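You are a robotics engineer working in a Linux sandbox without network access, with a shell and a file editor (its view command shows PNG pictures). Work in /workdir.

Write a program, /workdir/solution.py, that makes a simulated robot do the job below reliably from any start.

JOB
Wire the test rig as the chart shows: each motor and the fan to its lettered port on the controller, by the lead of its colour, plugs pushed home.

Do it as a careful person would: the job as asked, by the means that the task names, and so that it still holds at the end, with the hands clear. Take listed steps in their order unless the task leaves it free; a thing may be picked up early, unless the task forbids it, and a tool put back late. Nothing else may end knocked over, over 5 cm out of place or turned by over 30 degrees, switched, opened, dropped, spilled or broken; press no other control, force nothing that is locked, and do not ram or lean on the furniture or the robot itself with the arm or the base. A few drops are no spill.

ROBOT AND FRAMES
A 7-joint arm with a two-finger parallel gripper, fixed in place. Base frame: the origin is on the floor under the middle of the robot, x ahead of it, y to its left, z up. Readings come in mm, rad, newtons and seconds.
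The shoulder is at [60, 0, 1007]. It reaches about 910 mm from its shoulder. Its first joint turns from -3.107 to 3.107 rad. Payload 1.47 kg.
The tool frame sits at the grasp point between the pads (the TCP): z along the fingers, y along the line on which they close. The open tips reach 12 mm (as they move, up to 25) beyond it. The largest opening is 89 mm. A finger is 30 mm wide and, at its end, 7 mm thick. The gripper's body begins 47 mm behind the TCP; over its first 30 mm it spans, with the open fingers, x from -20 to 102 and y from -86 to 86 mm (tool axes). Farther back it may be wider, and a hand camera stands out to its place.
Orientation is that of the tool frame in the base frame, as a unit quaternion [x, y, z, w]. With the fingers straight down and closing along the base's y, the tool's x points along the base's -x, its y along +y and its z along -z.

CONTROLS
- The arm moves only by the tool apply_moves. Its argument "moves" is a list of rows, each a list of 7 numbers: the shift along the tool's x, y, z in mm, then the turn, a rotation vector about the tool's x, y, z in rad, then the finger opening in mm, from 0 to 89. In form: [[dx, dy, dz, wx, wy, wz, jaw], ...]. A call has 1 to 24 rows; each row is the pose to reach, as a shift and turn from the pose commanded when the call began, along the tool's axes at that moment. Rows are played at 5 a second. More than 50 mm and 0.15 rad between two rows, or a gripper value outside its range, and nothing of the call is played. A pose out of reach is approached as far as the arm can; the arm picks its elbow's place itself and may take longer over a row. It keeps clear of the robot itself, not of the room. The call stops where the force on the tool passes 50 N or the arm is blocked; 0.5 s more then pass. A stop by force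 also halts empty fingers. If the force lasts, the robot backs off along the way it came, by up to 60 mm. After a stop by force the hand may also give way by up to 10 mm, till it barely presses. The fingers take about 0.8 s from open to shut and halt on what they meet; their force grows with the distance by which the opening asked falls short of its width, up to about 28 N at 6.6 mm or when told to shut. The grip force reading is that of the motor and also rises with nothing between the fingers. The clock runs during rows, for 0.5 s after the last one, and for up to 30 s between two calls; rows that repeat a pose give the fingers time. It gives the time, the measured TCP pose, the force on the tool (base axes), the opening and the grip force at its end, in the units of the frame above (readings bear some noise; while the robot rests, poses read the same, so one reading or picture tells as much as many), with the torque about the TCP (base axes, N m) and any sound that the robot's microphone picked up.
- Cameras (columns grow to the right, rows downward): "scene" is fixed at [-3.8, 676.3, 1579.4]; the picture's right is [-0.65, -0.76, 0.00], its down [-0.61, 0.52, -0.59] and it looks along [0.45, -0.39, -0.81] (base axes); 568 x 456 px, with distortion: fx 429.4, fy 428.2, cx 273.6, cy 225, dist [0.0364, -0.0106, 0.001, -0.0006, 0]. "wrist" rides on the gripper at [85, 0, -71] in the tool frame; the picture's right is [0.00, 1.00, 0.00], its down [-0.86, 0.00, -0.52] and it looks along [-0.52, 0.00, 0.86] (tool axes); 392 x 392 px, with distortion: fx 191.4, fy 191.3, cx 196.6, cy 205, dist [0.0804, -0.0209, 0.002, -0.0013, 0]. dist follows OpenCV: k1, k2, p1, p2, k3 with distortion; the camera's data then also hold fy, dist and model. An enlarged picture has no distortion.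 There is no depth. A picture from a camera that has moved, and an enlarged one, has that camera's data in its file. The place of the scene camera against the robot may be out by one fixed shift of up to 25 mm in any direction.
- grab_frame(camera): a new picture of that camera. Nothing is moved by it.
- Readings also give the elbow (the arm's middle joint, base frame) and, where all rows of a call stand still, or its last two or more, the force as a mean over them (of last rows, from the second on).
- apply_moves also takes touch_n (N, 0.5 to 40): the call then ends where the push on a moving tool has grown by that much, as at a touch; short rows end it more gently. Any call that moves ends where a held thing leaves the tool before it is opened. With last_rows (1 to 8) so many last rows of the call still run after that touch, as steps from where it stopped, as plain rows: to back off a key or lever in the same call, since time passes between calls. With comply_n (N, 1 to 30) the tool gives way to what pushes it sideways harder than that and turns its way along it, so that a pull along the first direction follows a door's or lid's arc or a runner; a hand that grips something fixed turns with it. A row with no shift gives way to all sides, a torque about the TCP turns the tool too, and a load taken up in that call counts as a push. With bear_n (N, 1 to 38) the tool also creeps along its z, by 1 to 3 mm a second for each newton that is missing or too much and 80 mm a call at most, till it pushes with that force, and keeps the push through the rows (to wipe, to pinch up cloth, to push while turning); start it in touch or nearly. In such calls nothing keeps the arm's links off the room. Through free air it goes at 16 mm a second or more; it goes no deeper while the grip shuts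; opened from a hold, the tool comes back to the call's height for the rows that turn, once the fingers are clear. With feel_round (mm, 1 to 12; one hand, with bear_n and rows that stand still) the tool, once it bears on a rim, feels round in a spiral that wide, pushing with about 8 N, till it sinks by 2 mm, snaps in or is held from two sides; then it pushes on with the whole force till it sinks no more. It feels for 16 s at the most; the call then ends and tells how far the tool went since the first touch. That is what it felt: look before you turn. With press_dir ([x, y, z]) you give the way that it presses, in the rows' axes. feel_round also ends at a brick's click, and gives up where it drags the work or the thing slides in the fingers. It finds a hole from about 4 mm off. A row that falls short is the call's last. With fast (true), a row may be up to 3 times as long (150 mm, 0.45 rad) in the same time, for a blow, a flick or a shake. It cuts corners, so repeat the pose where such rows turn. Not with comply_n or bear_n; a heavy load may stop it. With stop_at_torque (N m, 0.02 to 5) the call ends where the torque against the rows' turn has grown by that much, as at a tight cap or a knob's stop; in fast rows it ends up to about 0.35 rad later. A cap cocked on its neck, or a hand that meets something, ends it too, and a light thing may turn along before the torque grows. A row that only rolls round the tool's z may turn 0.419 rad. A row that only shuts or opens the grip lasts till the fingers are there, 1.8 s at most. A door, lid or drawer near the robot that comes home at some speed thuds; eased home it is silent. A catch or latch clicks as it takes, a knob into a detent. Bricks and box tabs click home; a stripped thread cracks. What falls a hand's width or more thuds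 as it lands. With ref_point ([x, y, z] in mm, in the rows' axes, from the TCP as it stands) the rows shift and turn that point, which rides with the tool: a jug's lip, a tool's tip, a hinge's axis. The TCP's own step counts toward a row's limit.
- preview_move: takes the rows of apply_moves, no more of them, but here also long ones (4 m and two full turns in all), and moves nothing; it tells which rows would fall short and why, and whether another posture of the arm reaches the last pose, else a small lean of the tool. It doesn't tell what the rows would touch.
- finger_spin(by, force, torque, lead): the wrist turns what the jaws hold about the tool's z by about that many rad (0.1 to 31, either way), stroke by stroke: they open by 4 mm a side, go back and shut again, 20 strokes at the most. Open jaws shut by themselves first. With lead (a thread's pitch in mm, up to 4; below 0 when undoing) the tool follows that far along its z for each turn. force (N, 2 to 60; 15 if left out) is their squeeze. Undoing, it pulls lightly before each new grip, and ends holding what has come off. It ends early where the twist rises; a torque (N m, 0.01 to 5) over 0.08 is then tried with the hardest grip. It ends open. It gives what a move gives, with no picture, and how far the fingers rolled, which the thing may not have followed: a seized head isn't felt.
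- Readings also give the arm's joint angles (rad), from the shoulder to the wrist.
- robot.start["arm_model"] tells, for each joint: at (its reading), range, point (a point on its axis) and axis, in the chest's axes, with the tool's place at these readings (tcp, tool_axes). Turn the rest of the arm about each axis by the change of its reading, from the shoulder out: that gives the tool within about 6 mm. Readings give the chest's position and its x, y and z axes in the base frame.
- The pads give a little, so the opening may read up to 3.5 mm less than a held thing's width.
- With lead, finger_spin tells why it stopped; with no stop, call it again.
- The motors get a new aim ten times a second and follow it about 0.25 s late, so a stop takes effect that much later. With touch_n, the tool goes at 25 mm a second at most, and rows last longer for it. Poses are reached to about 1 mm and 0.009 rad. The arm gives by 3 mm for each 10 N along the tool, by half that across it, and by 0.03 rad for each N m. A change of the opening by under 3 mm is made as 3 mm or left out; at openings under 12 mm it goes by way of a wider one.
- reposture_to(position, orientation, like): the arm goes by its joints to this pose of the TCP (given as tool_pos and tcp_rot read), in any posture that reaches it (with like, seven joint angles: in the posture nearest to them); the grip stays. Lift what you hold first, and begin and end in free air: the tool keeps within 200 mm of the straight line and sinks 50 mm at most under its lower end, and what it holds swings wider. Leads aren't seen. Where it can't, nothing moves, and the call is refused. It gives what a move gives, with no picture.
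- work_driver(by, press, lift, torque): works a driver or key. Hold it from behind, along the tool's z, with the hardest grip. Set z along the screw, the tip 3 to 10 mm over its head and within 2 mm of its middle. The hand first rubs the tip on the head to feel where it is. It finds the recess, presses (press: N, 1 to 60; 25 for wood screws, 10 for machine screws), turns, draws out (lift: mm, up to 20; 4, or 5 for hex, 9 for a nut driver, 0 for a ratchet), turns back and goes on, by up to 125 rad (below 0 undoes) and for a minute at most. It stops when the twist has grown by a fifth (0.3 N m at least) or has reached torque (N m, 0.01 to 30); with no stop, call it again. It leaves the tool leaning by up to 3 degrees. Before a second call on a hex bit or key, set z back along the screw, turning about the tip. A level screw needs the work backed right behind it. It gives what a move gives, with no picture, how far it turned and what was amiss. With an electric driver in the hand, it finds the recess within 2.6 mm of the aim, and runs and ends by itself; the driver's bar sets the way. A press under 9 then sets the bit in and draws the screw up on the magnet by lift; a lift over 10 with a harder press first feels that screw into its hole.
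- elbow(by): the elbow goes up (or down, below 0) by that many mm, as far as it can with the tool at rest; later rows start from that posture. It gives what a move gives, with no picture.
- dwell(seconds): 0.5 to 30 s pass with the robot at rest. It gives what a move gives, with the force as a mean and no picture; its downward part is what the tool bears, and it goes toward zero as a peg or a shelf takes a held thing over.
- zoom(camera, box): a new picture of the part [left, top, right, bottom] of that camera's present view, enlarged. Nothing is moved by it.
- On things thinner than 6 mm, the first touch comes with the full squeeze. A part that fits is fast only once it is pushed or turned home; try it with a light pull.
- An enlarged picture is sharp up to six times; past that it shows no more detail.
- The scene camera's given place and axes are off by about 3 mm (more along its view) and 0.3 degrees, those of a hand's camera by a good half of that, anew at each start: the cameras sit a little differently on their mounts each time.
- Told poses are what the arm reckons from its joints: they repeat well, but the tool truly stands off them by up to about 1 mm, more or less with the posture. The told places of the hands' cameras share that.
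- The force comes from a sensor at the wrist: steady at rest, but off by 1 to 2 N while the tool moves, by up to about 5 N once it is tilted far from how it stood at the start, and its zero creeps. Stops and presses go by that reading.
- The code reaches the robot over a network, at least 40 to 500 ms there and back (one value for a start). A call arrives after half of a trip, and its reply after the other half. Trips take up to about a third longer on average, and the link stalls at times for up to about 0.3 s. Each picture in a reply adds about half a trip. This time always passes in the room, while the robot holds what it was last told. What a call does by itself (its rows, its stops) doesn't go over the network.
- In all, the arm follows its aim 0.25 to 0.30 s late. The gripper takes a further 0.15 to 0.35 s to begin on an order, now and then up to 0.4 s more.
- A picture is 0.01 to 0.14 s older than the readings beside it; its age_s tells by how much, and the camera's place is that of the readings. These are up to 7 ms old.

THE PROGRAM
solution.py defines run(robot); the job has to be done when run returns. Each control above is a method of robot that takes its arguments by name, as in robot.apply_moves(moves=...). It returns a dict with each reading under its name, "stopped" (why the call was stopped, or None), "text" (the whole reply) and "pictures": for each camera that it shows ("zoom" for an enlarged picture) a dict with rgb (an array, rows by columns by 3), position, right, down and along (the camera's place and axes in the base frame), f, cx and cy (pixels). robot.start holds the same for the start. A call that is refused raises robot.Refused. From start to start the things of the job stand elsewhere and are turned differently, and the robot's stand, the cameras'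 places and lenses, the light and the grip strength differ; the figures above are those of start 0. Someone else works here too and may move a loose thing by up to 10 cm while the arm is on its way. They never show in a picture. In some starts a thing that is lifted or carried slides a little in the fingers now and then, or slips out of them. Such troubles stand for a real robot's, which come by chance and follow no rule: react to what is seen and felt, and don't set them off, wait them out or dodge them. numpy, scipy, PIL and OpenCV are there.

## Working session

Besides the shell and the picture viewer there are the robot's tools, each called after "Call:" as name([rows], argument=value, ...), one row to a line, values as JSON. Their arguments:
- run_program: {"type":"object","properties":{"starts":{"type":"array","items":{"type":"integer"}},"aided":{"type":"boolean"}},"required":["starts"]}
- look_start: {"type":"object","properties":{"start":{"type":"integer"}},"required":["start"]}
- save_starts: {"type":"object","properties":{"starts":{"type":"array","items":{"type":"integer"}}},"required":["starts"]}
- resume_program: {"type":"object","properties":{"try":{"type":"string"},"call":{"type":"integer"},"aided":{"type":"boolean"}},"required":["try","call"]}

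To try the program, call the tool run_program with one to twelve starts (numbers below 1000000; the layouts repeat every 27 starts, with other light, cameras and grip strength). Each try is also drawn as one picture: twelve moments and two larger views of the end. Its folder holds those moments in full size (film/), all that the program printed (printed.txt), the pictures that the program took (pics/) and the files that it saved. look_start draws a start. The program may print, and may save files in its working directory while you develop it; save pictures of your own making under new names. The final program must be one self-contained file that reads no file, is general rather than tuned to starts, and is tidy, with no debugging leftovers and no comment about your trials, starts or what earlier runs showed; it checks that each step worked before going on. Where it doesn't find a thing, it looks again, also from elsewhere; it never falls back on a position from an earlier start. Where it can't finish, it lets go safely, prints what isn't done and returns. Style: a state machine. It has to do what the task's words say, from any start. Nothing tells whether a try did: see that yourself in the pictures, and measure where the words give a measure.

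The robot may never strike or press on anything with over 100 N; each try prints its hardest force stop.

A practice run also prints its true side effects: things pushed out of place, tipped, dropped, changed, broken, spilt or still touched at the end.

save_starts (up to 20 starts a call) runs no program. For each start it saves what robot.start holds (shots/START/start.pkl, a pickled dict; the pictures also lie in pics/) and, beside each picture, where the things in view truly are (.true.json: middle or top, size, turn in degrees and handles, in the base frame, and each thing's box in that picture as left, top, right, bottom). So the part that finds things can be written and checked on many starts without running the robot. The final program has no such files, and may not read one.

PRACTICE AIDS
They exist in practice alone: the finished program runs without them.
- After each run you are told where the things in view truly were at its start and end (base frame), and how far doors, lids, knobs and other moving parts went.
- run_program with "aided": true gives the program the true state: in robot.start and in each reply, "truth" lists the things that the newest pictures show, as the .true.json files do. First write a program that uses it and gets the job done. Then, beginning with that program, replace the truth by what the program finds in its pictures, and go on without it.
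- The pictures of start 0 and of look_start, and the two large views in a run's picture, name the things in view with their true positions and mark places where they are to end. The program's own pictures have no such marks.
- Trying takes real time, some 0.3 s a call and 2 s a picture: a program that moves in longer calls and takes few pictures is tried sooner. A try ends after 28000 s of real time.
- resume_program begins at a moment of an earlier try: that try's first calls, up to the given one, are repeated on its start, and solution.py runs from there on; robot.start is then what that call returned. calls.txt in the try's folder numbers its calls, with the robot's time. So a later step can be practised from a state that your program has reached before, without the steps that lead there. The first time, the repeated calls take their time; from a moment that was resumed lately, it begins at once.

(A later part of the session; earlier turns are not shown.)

View /workdir/runs/003_start7/pics/000_scene.png

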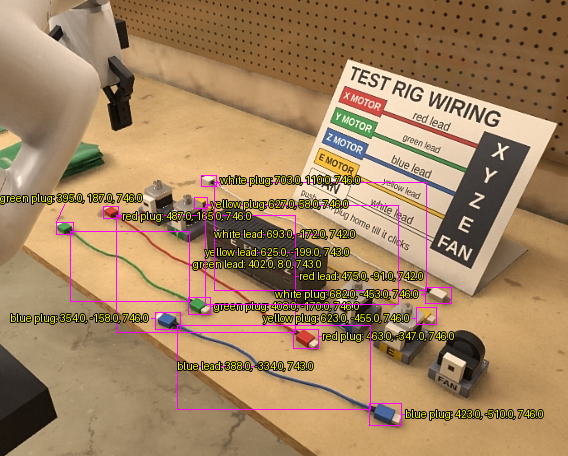

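```bash
cd /workdir; python3 -c "
import json, pickle, numpy as np
for i in range(27):
    d=pickle.load(open(f'shots/{i}/start.pkl','rb'))
    t=json.load(open(f'shots/{i}/pics/000_scene.true.json'))
    print(i,d['tool_pos'],d['tcp_rot'],d['chest position'],d['joint angles'],d['pictures']['scene']['position'], d['pictures']['wrist']['f'], set(x['name'] for x in t['things'] if 'plug' not in x['name'] and 'lead' not in x['name']))
    print('    ',[(x['name'][0],[int(c) for c in x['centre']],int(x['yaw']),x['tilt']) for x in t['things'] if 'plug' in x['name']])
"
python3 -c "
import cv2
im=cv2.imread('/workdir/shots/13/pics/000_scene.png')
cv2.imwrite('/workdir/v/a.png',cv2.resize(im[150:430,20:480],None,fx=3.5,fy=3.5,interpolation=cv2.INTER_CUBIC))"
```

```text
0 [450.5, -16.5, 1114.1] [0.001, 1.0, 0.0, 0.0] [0.0, 0.0, 1007.1] [-1.552, -0.773, 0.958, 1.862, 0.62, 1.751, 2.513] [  -3.8  676.3 1579.4] 191.4 set()
     [('r', [162, 541, 746], 47, 90), ('r', [540, 194, 746], -133, 90), ('g', [230, 563, 746], 40, 90), ('g', [461, 290, 746], -140, 90), ('b', [388, 249, 746], 46, 90), ('b', [646, 1, 746], -134, 90), ('y', [406, 542, 746], 48, 90), ('y', [790, 202, 746], -130, 90), ('w', [356, 680, 746], 42, 90), ('w', [737, 264, 746], -136, 90)]
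1 [438.3, 185.1, 1103.7] [0.0, 1.0, 0.001, 0.001] [-0.1, -0.1, 1007.0] [1.285, -0.262, -0.709, 1.85, -0.169, 1.491, -2.536] [-207.   404.5 1559.1] 191.4 set()
     [('r', [251, 420, 746], 48, 90), ('r', [633, 78, 746], -130, 90), ('g', [151, 532, 746], 53, 90), ('g', [437, 317, 746], -127, 90), ('b', [413, 170, 746], 64, 90), ('b', [735, 15, 746], -115, 90), ('y', [378, 571, 746], 49, 90), ('y', [762, 232, 746], -131, 90), ('w', [464, 593, 746], 44, 90), ('w', [859, 190, 746], -136, 90)]
2 [22.1, 423.7, 1051.5] [0.0, 1.0, 0.0, -0.001] [-0.0, -0.1, 1006.8] [1.627, -0.182, 0.03, 1.993, 0.007, 1.33, -1.487] [ 255.4  251.3 1835.8] 191.4 set()
     [('r', [127, 386, 746], 52, 90), ('r', [530, 70, 746], -128, 90), ('g', [-5, 560, 746], 46, 90), ('g', [251, 309, 746], -134, 90), ('b', [388, 278, 746], 41, 90), ('b', [623, 8, 746], -139, 90), ('y', [288, 619, 746], 46, 90), ('y', [660, 265, 746], -134, 90), ('w', [335, 622, 746], 46, 90), ('w', [743, 232, 746], -134, 90)]
3 [116.1, 497.8, 1102.6] [0.0, 1.0, 0.0, 0.0] [-0.0, 0.1, 1007.0] [1.452, 0.089, 0.007, 1.546, -0.002, 1.506, -1.682] [ 604.4 -224.8 1688.7] 191.4 {'folded green t-shirt'}
     [('r', [278, 474, 746], 40, 90), ('r', [606, 79, 746], -138, 90), ('g', [206, 439, 746], 55, 90), ('g', [498, 233, 747], -122, 88), ('b', [394, 263, 746], 44, 90), ('b', [643, 6, 746], -136, 90), ('y', [462, 485, 746], 52, 89), ('y', [853, 152, 746], -132, 90), ('w', [292, 707, 746], 41, 90), ('w', [663, 284, 746], -139, 90)]
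4 [382.0, 52.5, 1092.9] [0.0, 1.0, 0.0, 0.0] [-0.1, 0.1, 1007.2] [1.421, -0.876, -0.757, 2.112, -0.564, 1.721, -2.358] [-139.5  716.6 1659.4] 191.4 set()
     [('r', [583, 331, 746], -2, 90), ('r', [566, -182, 746], 176, 90), ('g', [472, 379, 746], -1, 90), ('g', [463, 21, 746], 179, 90), ('b', [524, -120, 746], 8, 90), ('b', [512, -476, 746], 172, 90), ('y', [751, 200, 746], 2, 90), ('y', [772, -313, 746], -178, 90), ('w', [740, 353, 746], 11, 90), ('w', [848, -201, 746], -169, 90)]
5 [356.1, -52.1, 1091.4] [-0.001, 1.0, 0.0, -0.001] [-0.0, 0.0, 1007.0] [1.208, -1.054, -0.723, 2.157, -0.641, 1.847, -2.546] [-259.   632.9 1428. ] 191.4 set()
     [('r', [179, 335, 746], 59, 89), ('r', [616, 67, 746], -121, 90), ('g', [44, 480, 746], 45, 90), ('g', [299, 229, 746], -135, 90), ('b', [355, 137, 746], 48, 90), ('b', [621, -103, 746], -132, 90), ('y', [381, 520, 748], 51, 90), ('y', [773, 188, 746], -130, 90), ('w', [310, 623, 746], 40, 90), ('w', [675, 193, 746], -140, 90)]
6 [-48.1, -508.2, 1084.6] [0.0, 1.0, 0.0, 0.0] [-0.0, -0.2, 1007.1] [-1.775, 0.147, -0.005, 1.525, 0.0, 1.47, 1.361] [ 554.1  340.5 1393.7] 191.4 set()
     [('r', [458, -159, 746], -58, 90), ('r', [79, -500, 746], 136, 90), ('g', [490, -79, 746], -52, 90), ('g', [209, -302, 746], 128, 90), ('b', [228, -369, 746], -63, 88), ('b', [-81, -549, 746], 120, 90), ('y', [479, -317, 746], -46, 90), ('y', [185, -727, 746], 142, 90), ('w', [610, -171, 746], -37, 90), ('w', [250, -606, 746], 137, 90)]
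7 [391.6, -17.1, 1046.3] [0.001, 1.0, -0.003, 0.001] [0.0, -0.1, 1007.0] [1.417, -1.105, -0.859, 2.21, -0.766, 1.775, -2.391] [ -54.9 -713.7 1374.7] 191.4 set()
     [('r', [487, 165, 746], -3, 90), ('r', [463, -347, 746], 177, 90), ('g', [395, 187, 746], 2, 90), ('g', [408, -170, 746], -178, 90), ('b', [354, -158, 746], 11, 90), ('b', [423, -510, 746], -169, 90), ('y', [627, 58, 746], 0, 90), ('y', [623, -455, 746], 180, 90), ('w', [703, 110, 746], -2, 90), ('w', [682, -453, 746], 178, 90)]
8 [280.9, 409.9, 1058.7] [0.0, 1.0, 0.0, 0.0] [-0.0, -0.0, 1007.0] [1.065, -0.049, 0.012, 1.831, 0.0, 1.358, -2.066] [-385.5  362.2 1155.6] 191.4 set()
     [('r', [290, 474, 746], 39, 90), ('r', [613, 75, 746], -141, 90), ('g', [169, 459, 746], 38, 90), ('g', [389, 177, 746], -142, 90), ('b', [447, 128, 746], 49, 90), ('b', [717, -107, 746], -131, 90), ('y', [466, 485, 746], 49, 90), ('y', [852, 147, 746], -131, 90), ('w', [396, 638, 746], 50, 90), ('w', [827, 275, 746], -130, 90)]
9 [392.6, 61.1, 1043.6] [0.001, 1.0, 0.0, 0.001] [-0.1, -0.1, 1007.0] [1.431, -0.885, -0.84, 2.229, -0.614, 1.59, -2.339] [-118.2  484.4 1620.3] 191.4 set()
     [('r', [214, 481, 746], 40, 90), ('r', [547, 91, 746], -140, 90), ('g', [76, 462, 746], 43, 90), ('g', [320, 200, 746], -137, 90), ('b', [505, 167, 746], 50, 90), ('b', [780, -62, 746], -130, 90), ('y', [501, 521, 746], 32, 88), ('y', [787, 96, 746], -145, 90), ('w', [390, 645, 746], 38, 90), ('w', [738, 201, 746], -142, 90)]
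10 [425.7, 99.7, 1032.5] [0.0, 1.0, 0.0, 0.001] [-0.1, -0.1, 1006.7] [1.534, -0.714, -0.949, 2.155, -0.565, 1.47, -2.358] [ 144.  -561.7 1595.8] 191.4 set()
     [('r', [567, 174, 746], 2, 90), ('r', [567, -337, 746], 180, 90), ('g', [494, 309, 746], 15, 90), ('g', [606, -30, 746], -164, 90), ('b', [508, -163, 746], 5, 90), ('b', [541, -519, 746], -175, 90), ('y', [756, 218, 746], -4, 90), ('y', [720, -294, 746], 176, 90), ('w', [777, 118, 746], 0, 90), ('w', [776, -446, 746], 180, 90)]
11 [163.3, 496.5, 1023.9] [0.0, 1.0, 0.0, 0.0] [0.0, -0.1, 1007.0] [1.36, 0.098, 0.007, 1.761, 0.0, 1.283, -1.775] [ 304.6  140.3 1829.8] 191.4 {'folded green t-shirt'}
     [('r', [213, 607, 746], 27, 90), ('r', [545, 221, 746], -139, 90), ('g', [126, 488, 746], 45, 90), ('g', [379, 235, 746], -135, 90), ('b', [467, 162, 746], 39, 90), ('b', [694, -115, 746], -141, 90), ('y', [477, 490, 746], 48, 90), ('y', [860, 149, 746], -131, 90), ('w', [442, 695, 746], 35, 90), ('w', [778, 242, 746], -140, 90)]
12 [459.7, -272.1, 1029.6] [-0.001, 1.0, 0.0, 0.001] [-0.0, -0.1, 1006.8] [-0.56, 0.014, -0.038, 1.845, 0.002, 1.281, 2.541] [  86.5  554.8 1369.2] 191.4 set()
     [('r', [575, 290, 746], -7, 90), ('r', [515, -219, 746], 180, 90), ('g', [479, 245, 746], 17, 90), ('g', [587, -96, 746], -171, 90), ('b', [456, -103, 746], 7, 90), ('b', [500, -458, 746], -173, 90), ('y', [721, 88, 746], 4, 90), ('y', [813, -403, 746], 176, 90), ('w', [703, 300, 746], 8, 90), ('w', [771, -260, 746], -179, 90)]
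13 [420.7, 328.5, 1039.9] [0.0, 1.0, 0.0, -0.001] [-0.1, -0.0, 1007.1] [0.7, 0.03, 0.04, 1.796, 0.0, 1.318, -2.402] [-401.7  390.5 1193. ] 191.4 {'wiring chart'}
     [('r', [198, 416, 746], 47, 90), ('r', [600, 112, 746], -100, 88), ('g', [179, 495, 746], 45, 90), ('g', [433, 243, 746], -135, 90), ('b', [478, 202, 746], 39, 90), ('b', [697, -81, 746], -138, 90), ('y', [343, 570, 746], 43, 90), ('y', [695, 197, 746], -137, 90), ('w', [386, 625, 746], 41, 90), ('w', [758, 201, 746], -139, 90)]
14 [423.6, 78.6, 1040.9] [-0.001, 1.0, 0.0, 0.0] [0.0, 0.0, 1007.1] [1.487, -0.75, -0.927, 2.15, -0.578, 1.511, -2.389] [ 303.4 -553.5 1591.6] 191.4 set()
     [('r', [480, 266, 746], -1, 90), ('r', [469, -247, 746], 179, 90), ('g', [486, 343, 746], -13, 90), ('g', [407, -7, 746], 167, 90), ('b', [453, -19, 746], -3, 90), ('b', [432, -376, 746], 177, 90), ('y', [748, 262, 746], -9, 90), ('y', [671, -243, 746], 174, 90), ('w', [665, 265, 746], 9, 90), ('w', [737, -294, 746], -177, 90)]
15 [392.0, 14.8, 1051.5] [0.0, 1.0, 0.0, 0.0] [0.1, 0.0, 1007.1] [1.267, -0.88, -0.808, 2.224, -0.59, 1.604, -2.487] [-556.3  449.2 1736. ] 191.4 set()
     [('r', [161, 443, 746], 44, 90), ('r', [531, 88, 746], -128, 90), ('g', [65, 520, 746], 41, 90), ('g', [298, 248, 746], -139, 90), ('b', [402, 126, 746], 64, 90), ('b', [723, -33, 746], -116, 90), ('y', [395, 615, 746], 42, 90), ('y', [700, 203, 746], -146, 90), ('w', [366, 679, 746], 42, 90), ('w', [742, 258, 746], -138, 90)]
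16 [397.6, -237.1, 1111.4] [0.0, 1.0, 0.0, 0.0] [-0.1, 0.1, 1007.1] [-0.7, -0.215, 0.077, 1.854, 0.016, 1.501, 2.515] [  83.6  347.9 1695. ] 191.4 set()
     [('r', [453, 165, 746], -5, 90), ('r', [406, -346, 746], 175, 90), ('g', [413, 252, 746], -1, 90), ('g', [406, -106, 746], 179, 90), ('b', [343, -171, 746], -7, 90), ('b', [300, -527, 746], 173, 90), ('y', [597, 73, 746], -4, 90), ('y', [563, -439, 746], 176, 90), ('w', [639, 30, 746], 4, 90), ('w', [675, -532, 746], -176, 90)]
17 [283.9, -330.6, 1060.2] [0.0, 1.0, 0.0, -0.001] [-0.0, -0.1, 1007.0] [-0.927, -0.269, -0.042, 2.053, -0.012, 1.361, 2.176] [-362.4 -446.9 1630. ] 191.4 {'wiring chart'}
     [('r', [495, -131, 746], -51, 90), ('r', [95, -452, 746], 129, 90), ('g', [529, -2, 746], -55, 90), ('g', [235, -206, 746], 125, 90), ('b', [254, -348, 746], -49, 90), ('b', [-11, -588, 746], 134, 90), ('y', [475, -380, 746], -44, 90), ('y', [113, -743, 746], 135, 90), ('w', [556, -301, 746], -36, 90), ('w', [212, -749, 746], 142, 90)]
18 [361.6, -348.1, 1065.1] [0.0, 1.0, 0.0, 0.0] [-0.1, -0.1, 1006.9] [-0.846, -0.065, -0.01, 1.831, 0.0, 1.375, 2.286] [ 163.5  824.9 1669.5] 191.4 set()
     [('r', [546, 161, 746], 0, 90), ('r', [542, -351, 746], 180, 90), ('g', [490, 277, 746], -3, 90), ('g', [469, -80, 746], 177, 90), ('b', [499, -145, 746], 1, 90), ('b', [503, -502, 746], -179, 90), ('y', [725, 43, 746], 7, 90), ('y', [783, -467, 746], -173, 90), ('w', [768, 183, 746], 6, 90), ('w', [825, -378, 746], -174, 90)]
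19 [393.4, 34.4, 1086.0] [0.0, 1.0, 0.0, 0.0] [-0.0, -0.0, 1007.0] [1.384, -0.869, -0.791, 2.112, -0.579, 1.7, -2.417] [-221.3 1106.7 1780.6] 191.4 set()
     [('r', [623, 292, 746], -7, 90), ('r', [557, -217, 746], 173, 90), ('g', [491, 332, 746], -4, 90), ('g', [464, -25, 746], 176, 90), ('b', [474, -131, 746], 11, 90), ('b', [544, -482, 746], -169, 90), ('y', [720, 114, 746], 10, 90), ('y', [809, -391, 746], -170, 90), ('w', [706, 294, 746], 12, 90), ('w', [824, -257, 746], -168, 90)]
20 [383.6, 317.3, 1064.9] [0.0, 1.0, 0.001, 0.0] [0.1, 0.1, 1006.9] [0.763, -0.089, 0.012, 1.861, 0.002, 1.37, -2.368] [ 427.6 -339.9 1600.4] 191.4 set()
     [('r', [230, 543, 746], 41, 90), ('r', [556, 147, 746], -143, 90), ('g', [130, 603, 746], 35, 90), ('g', [334, 309, 746], -145, 90), ('b', [519, 255, 746], 31, 90), ('b', [719, -42, 746], -144, 90), ('y', [387, 556, 746], 49, 90), ('y', [773, 218, 746], -129, 90), ('w', [412, 731, 746], 35, 90), ('w', [734, 268, 746], -144, 90)]
21 [450.1, 249.3, 1091.6] [0.0, 1.0, 0.001, 0.001] [-0.1, -0.1, 1007.2] [0.565, -0.052, 0.003, 1.744, 0.0, 1.447, -2.573] [-550.   613.1 1677.7] 191.4 {'wiring chart'}
     [('r', [218, 442, 746], 42, 90), ('r', [565, 64, 746], -138, 90), ('g', [34, 464, 746], 46, 90), ('g', [292, 215, 746], -134, 90), ('b', [460, 225, 746], 41, 90), ('b', [697, -43, 746], -139, 90), ('y', [304, 581, 746], 54, 90), ('y', [720, 292, 746], -139, 90), ('w', [330, 668, 746], 41, 90), ('w', [698, 242, 746], -139, 90)]
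22 [409.8, 1.3, 1060.4] [0.001, 1.0, 0.0, 0.0] [0.1, -0.1, 1007.0] [1.316, -0.866, -0.862, 2.149, -0.618, 1.632, -2.515] [-194.3  336.2 1626.3] 191.4 set()
     [('r', [224, 522, 746], 38, 90), ('r', [539, 117, 746], -142, 90), ('g', [146, 618, 746], 23, 90), ('g', [288, 289, 746], -157, 90), ('b', [511, 209, 746], 45, 90), ('b', [762, -46, 746], -135, 90), ('y', [380, 561, 746], 50, 90), ('y', [771, 229, 746], -130, 90), ('w', [328, 636, 746], 53, 90), ('w', [777, 295, 746], -127, 90)]
23 [238.8, 358.1, 1036.9] [-0.001, 1.0, 0.0, 0.001] [-0.2, -0.1, 1007.1] [1.127, -0.267, -0.017, 2.115, -0.005, 1.292, -2.03] [ 489.3 -347.5 1582.3] 191.4 set()
     [('r', [108, 503, 746], 50, 89), ('r', [508, 182, 746], -128, 90), ('g', [4, 550, 746], 59, 90), ('g', [312, 367, 746], -121, 90), ('b', [408, 237, 746], 46, 90), ('b', [652, -25, 746], -141, 90), ('y', [346, 567, 746], 49, 90), ('y', [732, 229, 746], -131, 90), ('w', [424, 623, 747], 47, 84), ('w', [786, 194, 746], -139, 90)]
24 [182.8, 349.8, 1068.3] [-0.001, 1.0, 0.001, 0.001] [-0.0, 0.0, 1007.0] [1.23, -0.368, 0.002, 2.117, 0.0, 1.391, -1.909] [ 506.  -297.5 1620. ] 191.4 set()
     [('r', [271, 403, 746], 51, 90), ('r', [672, 83, 746], -129, 90), ('g', [182, 518, 746], 48, 90), ('g', [448, 279, 746], -132, 90), ('b', [341, 226, 746], 57, 90), ('b', [641, 31, 746], -123, 90), ('y', [408, 559, 746], 44, 90), ('y', [765, 191, 746], -136, 90), ('w', [316, 685, 746], 48, 90), ('w', [736, 309, 746], -132, 90)]
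25 [404.0, 225.0, 1035.6] [0.0, 1.0, -0.001, -0.001] [-0.0, 0.0, 1007.1] [0.934, -0.241, -0.316, 2.082, -0.079, 1.292, -2.494] [-347.4  947.3 1929.4] 191.4 set()
     [('r', [475, 194, 746], 2, 90), ('r', [519, -317, 750], -172, 91), ('g', [595, 403, 746], -20, 90), ('g', [449, 78, 747], 151, 87), ('b', [468, -163, 746], 18, 90), ('b', [579, -504, 746], -162, 90), ('y', [800, 258, 746], -7, 90), ('y', [736, -251, 746], 173, 90), ('w', [872, 242, 746], -9, 90), ('w', [782, -315, 746], 171, 90)]
26 [273.0, -284.0, 1047.2] [0.0, 1.0, 0.0, 0.0] [-0.1, 0.1, 1006.9] [-0.922, -0.421, -0.005, 2.22, -0.002, 1.344, 2.215] [ 139.6  520.2 1394.4] 191.4 set()
     [('r', [405, 129, 746], -5, 90), ('r', [357, -382, 746], 175, 90), ('g', [364, 218, 746], -1, 90), ('g', [356, -140, 746], 179, 90), ('b', [492, -280, 746], -5, 90), ('b', [458, -637, 746], 175, 90), ('y', [733, 56, 746], -6, 90), ('y', [674, -454, 746], 170, 90), ('w', [712, 174, 746], -3, 90), ('w', [673, -389, 746], 173, 90)]
```

View /workdir/v/a.png

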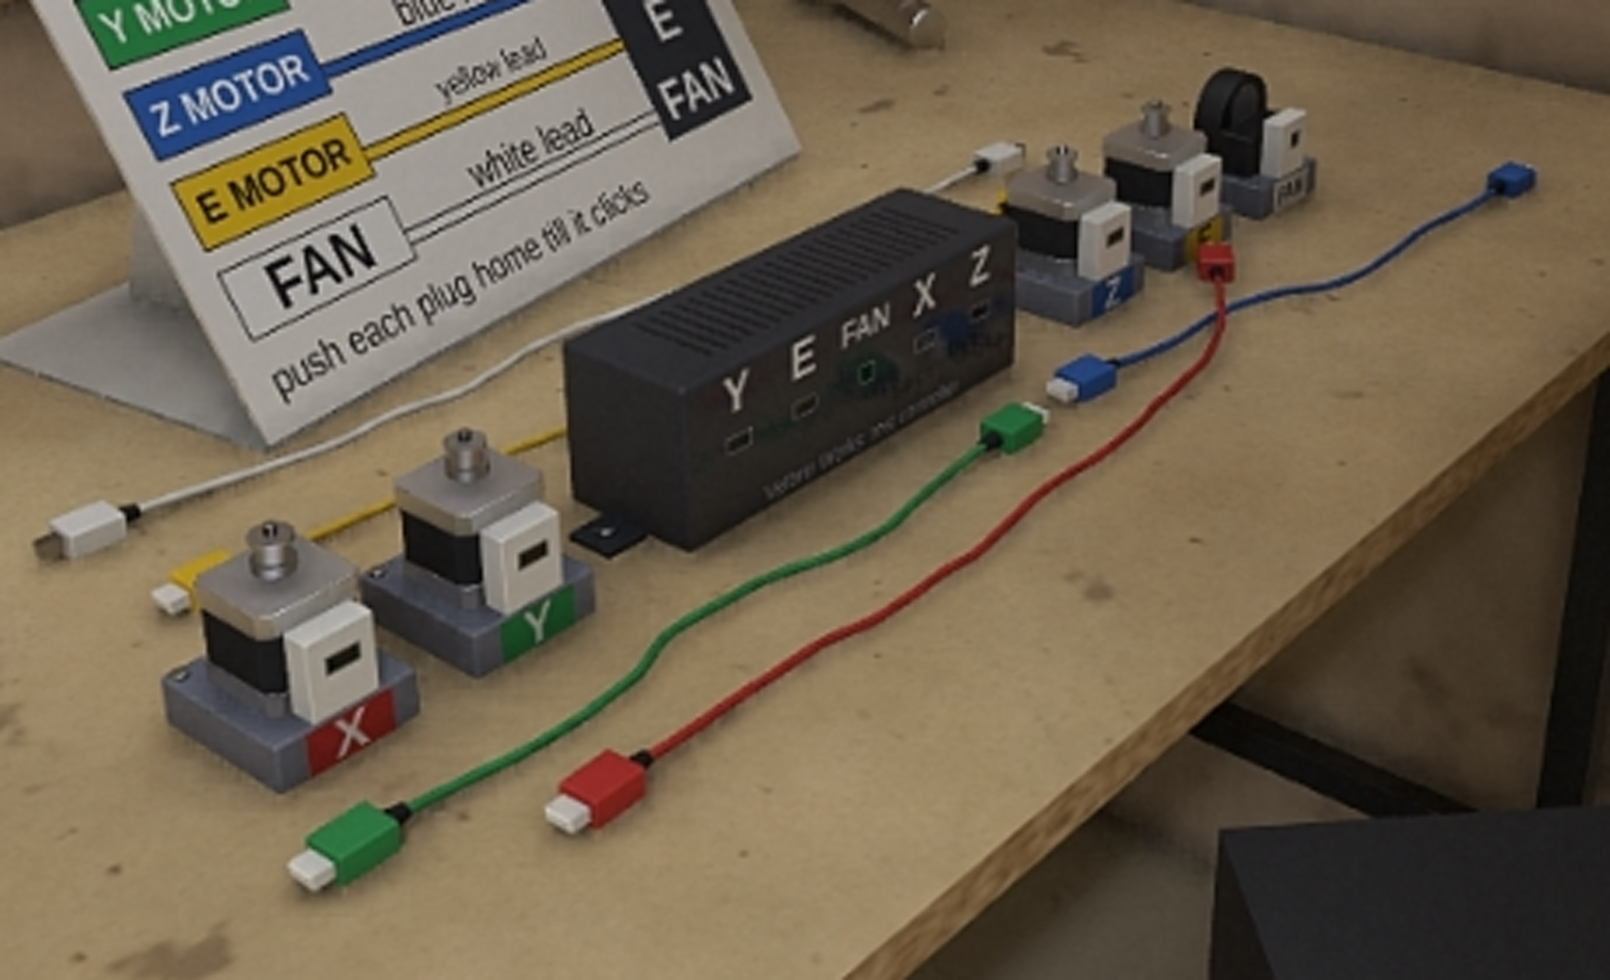

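```bash
cd /workdir; mkdir -p dev; cat > dev/base.py <<'EOF'
import numpy as np, cv2, pickle
from scipy.spatial.transform import Rotation as Rot

def pose(r):
    return np.array(r['tool_pos'],float), Rot.from_quat(r['tcp_rot']).as_matrix()

def down(heading, pitch=0.0):
    """tool down, -x along heading; pitch>0 tips the fingers toward heading"""
    h=np.array([np.cos(heading),np.sin(heading),0.]); z=np.array([0,0,-1.])
    x=-h; y=np.cross(z,x)
    R=np.column_stack([x,y,z])
    return R@Rot.from_rotvec([0,-pitch,0]).as_matrix()

class Arm:
    def __init__(s,robot):
        s.robot=robot; s.r=robot.start; s.p,s.R=pose(s.r); s.jaw=s.r['gripper_width']; s.n=0
    def go(s,p=None,R=None,jaw=None,step=45,**kw):
        p=s.p if p is None else np.array(p,float); R=s.R if R is None else R
        jaw=s.jaw if jaw is None else jaw
        w=Rot.from_matrix(s.R.T@R).as_rotvec(); d=s.R.T@(p-s.p)
        n=int(max(1,np.ceil(np.linalg.norm(d)/step),np.ceil(np.linalg.norm(w)/0.14)))
        if n>24:
            s.go(s.p+(p-s.p)/2,s.R@Rot.from_rotvec(w/2).as_matrix(),jaw,step,**kw)
            return s.go(p,R,jaw,step,**kw)
        rows=[[*map(float,d*(i+1)/n),*map(float,w*(i+1)/n),float(min(89,jaw))] for i in range(n)]
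        s.r=s.robot.apply_moves(moves=rows,**kw); s.jaw=jaw
        if s.r['stopped']: s.p,s.R=pose(s.r)
        else: s.p,s.R=p,R
        pm,Rm=pose(s.r)
        print('go',np.round(p,1),'err',np.round(pm-p,2),np.round(Rot.from_matrix(Rm@R.T).as_rotvec(),4),'F',s.r['ft_force'],'w',s.r['gripper_width'],s.r['stopped'],'t',s.r['time'],list(s.r.get('pictures',{})))
        return s.r
def proj(c,P):
    d=np.asarray(P,float)-c['position']
    x=d@np.array(c['right']);y=d@np.array(c['down']);z=d@np.array(c['along'])
    x,y=x/z,y/z
    if c.get('dist') is not None:
        k1,k2,p1,p2,k3=c['dist']; r2=x*x+y*y; g=1+k1*r2+k2*r2*r2+k3*r2**3
        x,y=x*g+2*p1*x*y+p2*(r2+2*x*x), y*g+p1*(r2+2*y*y)+2*p2*x*y
    return np.stack([c['f']*x+c['cx'],c.get('fy',c['f'])*y+c['cy']],-1)
EOF
cat > dev/e1.py <<'EOF'
def run(robot):
    a=Arm(robot)
    def zoom(cam,P,half):
        c=a.r['pictures'][cam] if cam in a.r.get('pictures',{}) else robot.grab_frame(camera=cam)['pictures'][cam]
        u,v=proj(c,P)
        r=robot.zoom(camera=cam,box=[int(u-half),int(v-half),int(u+half),int(v+half)])
        print(r['text']); print({k:(v if k!='rgb' else v.shape) for k,v in r['pictures']['zoom'].items()})
    r=a.go([480,-150,900],down(0,0.3))
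    print(r['text']); print(r.keys())
    zoom('wrist',[540,-150,780],90)
    a.go([480,-110,830],down(0,0.3))
    zoom('wrist',[540,-110,780],60)
    a.go([480,40,830],down(0,0.3))
    zoom('wrist',[540,40,780],60)
    a.go([480,-440,830],down(0,0.3))
    zoom('wrist',[540,-440,780],60)
    a.go([463,-380,830],down(np.pi/2,0.3))
    zoom('wrist',[463,-350,746],40)
    a.go([682,-480,900],down(np.pi/2,0.3))
    a.go([682,-480,830],down(np.pi/2,0.3))
    zoom('wrist',[682,-455,746],40)
    zoom('scene',[682,-455,746],30)
EOF
cat dev/base.py dev/e1.py > solution.py
```

```text
(no output)
```

Call:
run_program(starts=[7])

```text
start 7: the program ran to its end; ended at 15 s after 21 calls; force stops 0; side effects: none; picture: runs/004_start7/film.png
truly, at the start (base frame, mm): red lead middle [475.0, -91.0, 742.0]; red plug middle [487.0, 165.0, 746.0], turned -3.0 degrees; red plug middle [463.0, -347.0, 746.0], turned 177.0 degrees; green lead middle [402.0, 8.0, 743.0]; green plug middle [395.0, 187.0, 746.0], turned 2.0 degrees; green plug middle [408.0, -170.0, 746.0], turned -178.0 degrees; blue lead middle [388.0, -334.0, 743.0]; blue plug middle [354.0, -158.0, 746.0], turned 11.0 degrees; blue plug middle [423.0, -510.0, 746.0], turned -169.0 degrees; yellow lead middle [625.0, -199.0, 743.0]; yellow plug middle [627.0, 58.0, 746.0], turned 0.0 degrees; yellow plug middle [623.0, -455.0, 746.0], turned 180.0 degrees; white lead middle [693.0, -172.0, 742.0]; white plug middle [703.0, 110.0, 746.0], turned -2.0 degrees; white plug middle [682.0, -453.0, 746.0], turned 178.0 degrees
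truly, at the end (base frame, mm): red lead middle [475.0, -91.0, 742.0]; red plug middle [487.0, 165.0, 746.0], turned -3.0 degrees; red plug middle [463.0, -347.0, 746.0], turned 177.0 degrees; green lead middle [402.0, 8.0, 743.0]; green plug middle [395.0, 187.0, 746.0], turned 2.0 degrees; blue lead middle [388.0, -334.0, 743.0]; blue plug middle [423.0, -510.0, 746.0], turned -169.0 degrees; yellow lead middle [625.0, -199.0, 743.0]; yellow plug middle [627.0, 58.0, 746.0], turned 0.0 degrees; yellow plug middle [623.0, -455.0, 746.0], turned 180.0 degrees; white lead middle [693.0, -172.0, 742.0]; white plug middle [703.0, 110.0, 746.0], turned -2.0 degrees; white plug middle [682.0, -453.0, 746.0], turned 178.0 degrees; wiring chart middle [836.0, -298.0, 873.0], turned -96.0 degrees
80. -110.  830.] err [ 0.1  0.5 -0.9] [0.004  0.0049 0.0006] F [0.6, 0.1, -0.5] w 88.8 None t 3.4 []
3.29 times; it has an f, cx and cy of its own
{'position': array([ 377.4, -109.1,  872.8]), 'right': array([-0.0012,  1.    ,  0.0027]), 'down': array([ 0.6685, -0.0011,  0.7437]), 'along': array([ 0.7437,  0.0027, -0.6685]), 'f': 630.0, 'cx': 200.7, 'cy': 61.4, 'age_s': 0.083, 'rgb': (392, 392, 3)}
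go [480.  40. 830.] err [ 0.3 -0.1 -0.5] [ 0.0023  0.0029 -0.0017] F [0.8, -0.1, -0.5] w 88.8 None t 5.5 []
3.29 times; it has an f, cx and cy of its own
{'position': array([377.5,  41.1, 872.7]), 'right': array([-0.0015,  1.    ,  0.0031]), 'down': array([ 0.6674, -0.0013,  0.7448]), 'along': array([ 0.7448,  0.0032, -0.6674]), 'f': 630.0, 'cx': 200.7, 'cy': 64.6, 'age_s': 0.081, 'rgb': (392, 392, 3)}
go [ 480. -440.  830.] err [ -0.8 106.1  -1.3] [-0.0006 -0.001   0.004 ] F [0.7, 0.2, -0.6] w 88.8 None t 8.8 []
3.35 times; it has an f, cx and cy of its own
{'position': array([ 377.3, -332.6,  871.9]), 'right': array([-0.0033,  1.    , -0.0023]), 'down': array([0.6657, 0.0039, 0.7463]), 'along': array([ 0.7463,  0.0009, -0.6657]), 'f': 641.2, 'cx': 568.9, 'cy': 59.9, 'age_s': 0.09, 'rgb': (392, 392, 3)}
go [ 463. -380.  830.] err [16.7 46.7 -1. ] [-1.2000e-03 -2.8000e-03 -1.5671e+00] F [0.7, 0.5, -0.7] w 88.8 None t 10.3 []
4.94 times; it has an f, cx and cy of its own
{'position': array([ 377.3, -332.5,  871.9]), 'right': array([-0.0032,  1.    , -0.0021]), 'down': array([0.6656, 0.0037, 0.7464]), 'along': array([ 0.7464,  0.0009, -0.6656]), 'f': 944.7, 'cx': 310.9, 'cy': 435.0, 'age_s': 0.094, 'rgb': (392, 392, 3)}
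go [ 682. -480.  900.] err [-202.6  145.4  -69.9] [-1.600e-03 -1.000e-04 -1.577e+00] F [0.6, 0.2, -0.5] w 88.8 None t 11.8 []
go [ 682. -480.  830.] err [-203.2  145.2  -70.2] [-1.600e-03 -1.000e-04 -1.577e+00] F [0.9, 0.1, -0.6] w 88.8 None t 13.0 []
5.09 times; it has an f, cx and cy of its own
{'position': array([ 376.6, -333.1,  802.8]), 'right': array([ 0.0047,  1.    , -0.0021]), 'down': array([ 0.6654, -0.0016,  0.7464]), 'along': array([ 0.7464, -0.0048, -0.6654]), 'f': 974.1, 'cx': 636.3, 'cy': -386.4, 'age_s': 0.089, 'rgb': (392, 392, 3)}
7.54 times; it has an f, cx and cy of its own
{'position': array([ -54.9, -713.7, 1374.7]), 'right': array([ 0.6495, -0.7604,  0.    ]), 'down': array([-0.4339, -0.3706, -0.8212]), 'along': array([ 0.6244,  0.5334, -0.5706]), 'f': 4363.7, 'cx': -996.7, 'cy': -225.4, 'age_s': 0.099, 'rgb': (453, 568, 3)}
```

```bash
cd /workdir; cat runs/004_start7/printed.txt | head -60; cat runs/004_start7/calls.txt; ls runs/004_start7/*
cat > dev/mont.py <<'EOF'
import sys,cv2,numpy as np
def mont(files,out,cols=4,size=392):
    ims=[]
    for f in files:
        im=cv2.imread(f) if isinstance(f,str) else f
        s=size/max(im.shape[:2]); im=cv2.resize(im,None,fx=s,fy=s,interpolation=cv2.INTER_CUBIC if s>1 else cv2.INTER_AREA)
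        c=np.zeros((size,size,3),np.uint8); c[:im.shape[0],:im.shape[1]]=im[:size,:size]
        if isinstance(f,str): cv2.putText(c,f.split('/')[-1][:-4],(3,12),0,0.45,(255,0,255),1)
        ims.append(c)
    while len(ims)%cols: ims.append(np.zeros_like(ims[0]))
    cv2.imwrite(out,np.vstack([np.hstack(ims[i:i+cols]) for i in range(0,len(ims),cols)]))
if __name__=='__main__':
    mont(sys.argv[4:],sys.argv[1],int(sys.argv[2]),int(sys.argv[3]))
EOF
python3 dev/mont.py v/a.png 4 392 runs/004_start7/pics/*.png
```

```text
go [ 480. -150.  900.] err [-0.2  0.9 -0.4] [0.0059 0.0088 0.0009] F [0.4, 0.3, -0.6] w 88.8 None t 1.6 []
time: 1.6
tool_pos: [479.8, -149.1, 899.6]
tcp_rot: [0.0, 0.989, 0.003, 0.145]
ft_force: [0.4, 0.3, -0.6]
moment: [-0.03, 0.02, -0.02]
gripper_width: 88.8
gripper_force: 0.0
joint angles: [1.232, -1.407, -1.292, 2.381, -1.395, 1.382, -2.63]
elbow: [12.1, -287.2, 1069.2]
joints allow a turn about the tool's z of: [6.283, -0.349]
chest position: [0.0, -0.1, 1007.0]
chest axes: [[1.0, 0.0, 0.0], [0.0, 1.0, 0.0], [0.0, 0.0, 1.0]]
dict_keys(['stopped', 'text', 'time', 'tool_pos', 'tcp_rot', 'ft_force', 'moment', 'gripper_width', 'gripper_force', 'joint angles', 'elbow', "joints allow a turn about the tool's z of", 'chest position', 'chest axes', 'pictures'])
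2.21 times; it has an f, cx and cy of its own
{'position': array([ 378. , -148.7,  943.1]), 'right': array([-0.001 ,  1.    ,  0.0025]), 'down': array([ 0.669 , -0.0012,  0.7433]), 'along': array([ 0.7433,  0.0024, -0.669 ]), 'f': 423.5, 'cx': 201.1, 'cy': 219.7, 'age_s': 0.091, 'rgb': (392, 392, 3)}
go [ 480. -110.  830.] err [ 0.1  0.5 -0.9] [0.004  0.0049 0.0006] F [0.6, 0.1, -0.5] w 88.8 None t 3.4 []
3.29 times; it has an f, cx and cy of its own
{'position': array([ 377.4, -109.1,  872.8]), 'right': array([-0.0012,  1.    ,  0.0027]), 'down': array([ 0.6685, -0.0011,  0.7437]), 'along': array([ 0.7437,  0.0027, -0.6685]), 'f': 630.0, 'cx': 200.7, 'cy': 61.4, 'age_s': 0.083, 'rgb': (392, 392, 3)}
go [480.  40. 830.] err [ 0.3 -0.1 -0.5] [ 0.0023  0.0029 -0.0017] F [0.8, -0.1, -0.5] w 88.8 None t 5.5 []
3.29 times; it has an f, cx and cy of its own
{'position': array([377.5,  41.1, 872.7]), 'right': array([-0.0015,  1.    ,  0.0031]), 'down': array([ 0.6674, -0.0013,  0.7448]), 'along': array([ 0.7448,  0.0032, -0.6674]), 'f': 630.0, 'cx': 200.7, 'cy': 64.6, 'age_s': 0.081, 'rgb': (392, 392, 3)}
go [ 480. -440.  830.] err [ -0.8 106.1  -1.3] [-0.0006 -0.001   0.004 ] F [0.7, 0.2, -0.6] w 88.8 None t 8.8 []
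3.35 times; it has an f, cx and cy of its own
{'position': array([ 377.3, -332.6,  871.9]), 'right': array([-0.0033,  1.    , -0.0023]), 'down': array([0.6657, 0.0039, 0.7463]), 'along': array([ 0.7463,  0.0009, -0.6657]), 'f': 641.2, 'cx': 568.9, 'cy': 59.9, 'age_s': 0.09, 'rgb': (392, 392, 3)}
go [ 463. -380.  830.] err [16.7 46.7 -1. ] [-1.2000e-03 -2.8000e-03 -1.5671e+00] F [0.7, 0.5, -0.7] w 88.8 None t 10.3 []
4.94 times; it has an f, cx and cy of its own
{'position': array([ 377.3, -332.5,  871.9]), 'right': array([-0.0032,  1.    , -0.0021]), 'down': array([0.6656, 0.0037, 0.7464]), 'along': array([ 0.7464,  0.0009, -0.6656]), 'f': 944.7, 'cx': 310.9, 'cy': 435.0, 'age_s': 0.094, 'rgb': (392, 392, 3)}
go [ 682. -480.  900.] err [-202.6  145.4  -69.9] [-1.600e-03 -1.000e-04 -1.577e+00] F [0.6, 0.2, -0.5] w 88.8 None t 11.8 []
go [ 682. -480.  830.] err [-203.2  145.2  -70.2] [-1.600e-03 -1.000e-04 -1.577e+00] F [0.9, 0.1, -0.6] w 88.8 None t 13.0 []
5.09 times; it has an f, cx and cy of its own
{'position': array([ 376.6, -333.1,  802.8]), 'right': array([ 0.0047,  1.    , -0.0021]), 'down': array([ 0.6654, -0.0016,  0.7464]), 'along': array([ 0.7464, -0.0048, -0.6654]), 'f': 974.1, 'cx': 636.3, 'cy': -386.4, 'age_s': 0.089, 'rgb': (392, 392, 3)}
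7.54 times; it has an f, cx and cy of its own
{'position': array([ -54.9, -713.7, 1374.7]), 'right': array([ 0.6495, -0.7604,  0.    ]), 'down': array([-0.4339, -0.3706, -0.8212]), 'along': array([ 0.6244,  0.5334, -0.5706]), 'f': 4363.7, 'cx': -996.7, 'cy': -225.4, 'age_s': 0.099, 'rgb': (453, 568, 3)}
1 1.6 s apply_moves
2 1.9 s grab_frame
3 2.2 s zoom
4 3.4 s apply_moves
5 3.6 s grab_frame
6 3.9 s zoom
7 5.5 s apply_moves
8 5.7 s grab_frame
9 6.0 s zoom
10 8.8 s apply_moves
11 9.0 s grab_frame
12 9.3 s zoom
13 10.3 s apply_moves
14 10.5 s grab_frame
15 10.8 s zoom
16 11.8 s apply_moves
17 13.0 s apply_moves
18 13.2 s grab_frame
19 13.7 s zoom
20 14.0 s grab_frame
21 14.3 s zoom
runs/004_start7/calls.txt
runs/004_start7/film.png
runs/004_start7/printed.txt
runs/004_start7/solution.py

runs/004_start7/film:
00_0s.png
01_0s.png
02_6s.png
03_6s.png
04_6s.png
05_11s.png
06_11s.png
07_14s.png
08_14s.png
09_14s.png
10_15s.png
11_15s.png

runs/004_start7/pics:
000_scene.json
000_scene.png
000_wrist.json
000_wrist.png
002_wrist.json
002_wrist.png
003_zoom.json
003_zoom.png
005_wrist.json
005_wrist.png
006_zoom.json
006_zoom.png
009_wrist.json
009_wrist.png
010_zoom.json
010_zoom.png
012_wrist.json
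012_wrist.png
013_zoom.json
013_zoom.png
015_wrist.json
015_wrist.png
016_zoom.json
016_zoom.png
020_wrist.json
020_wrist.png
021_zoom.json
021_zoom.png
022_scene.json
022_scene.png
023_zoom.json
023_zoom.png
```

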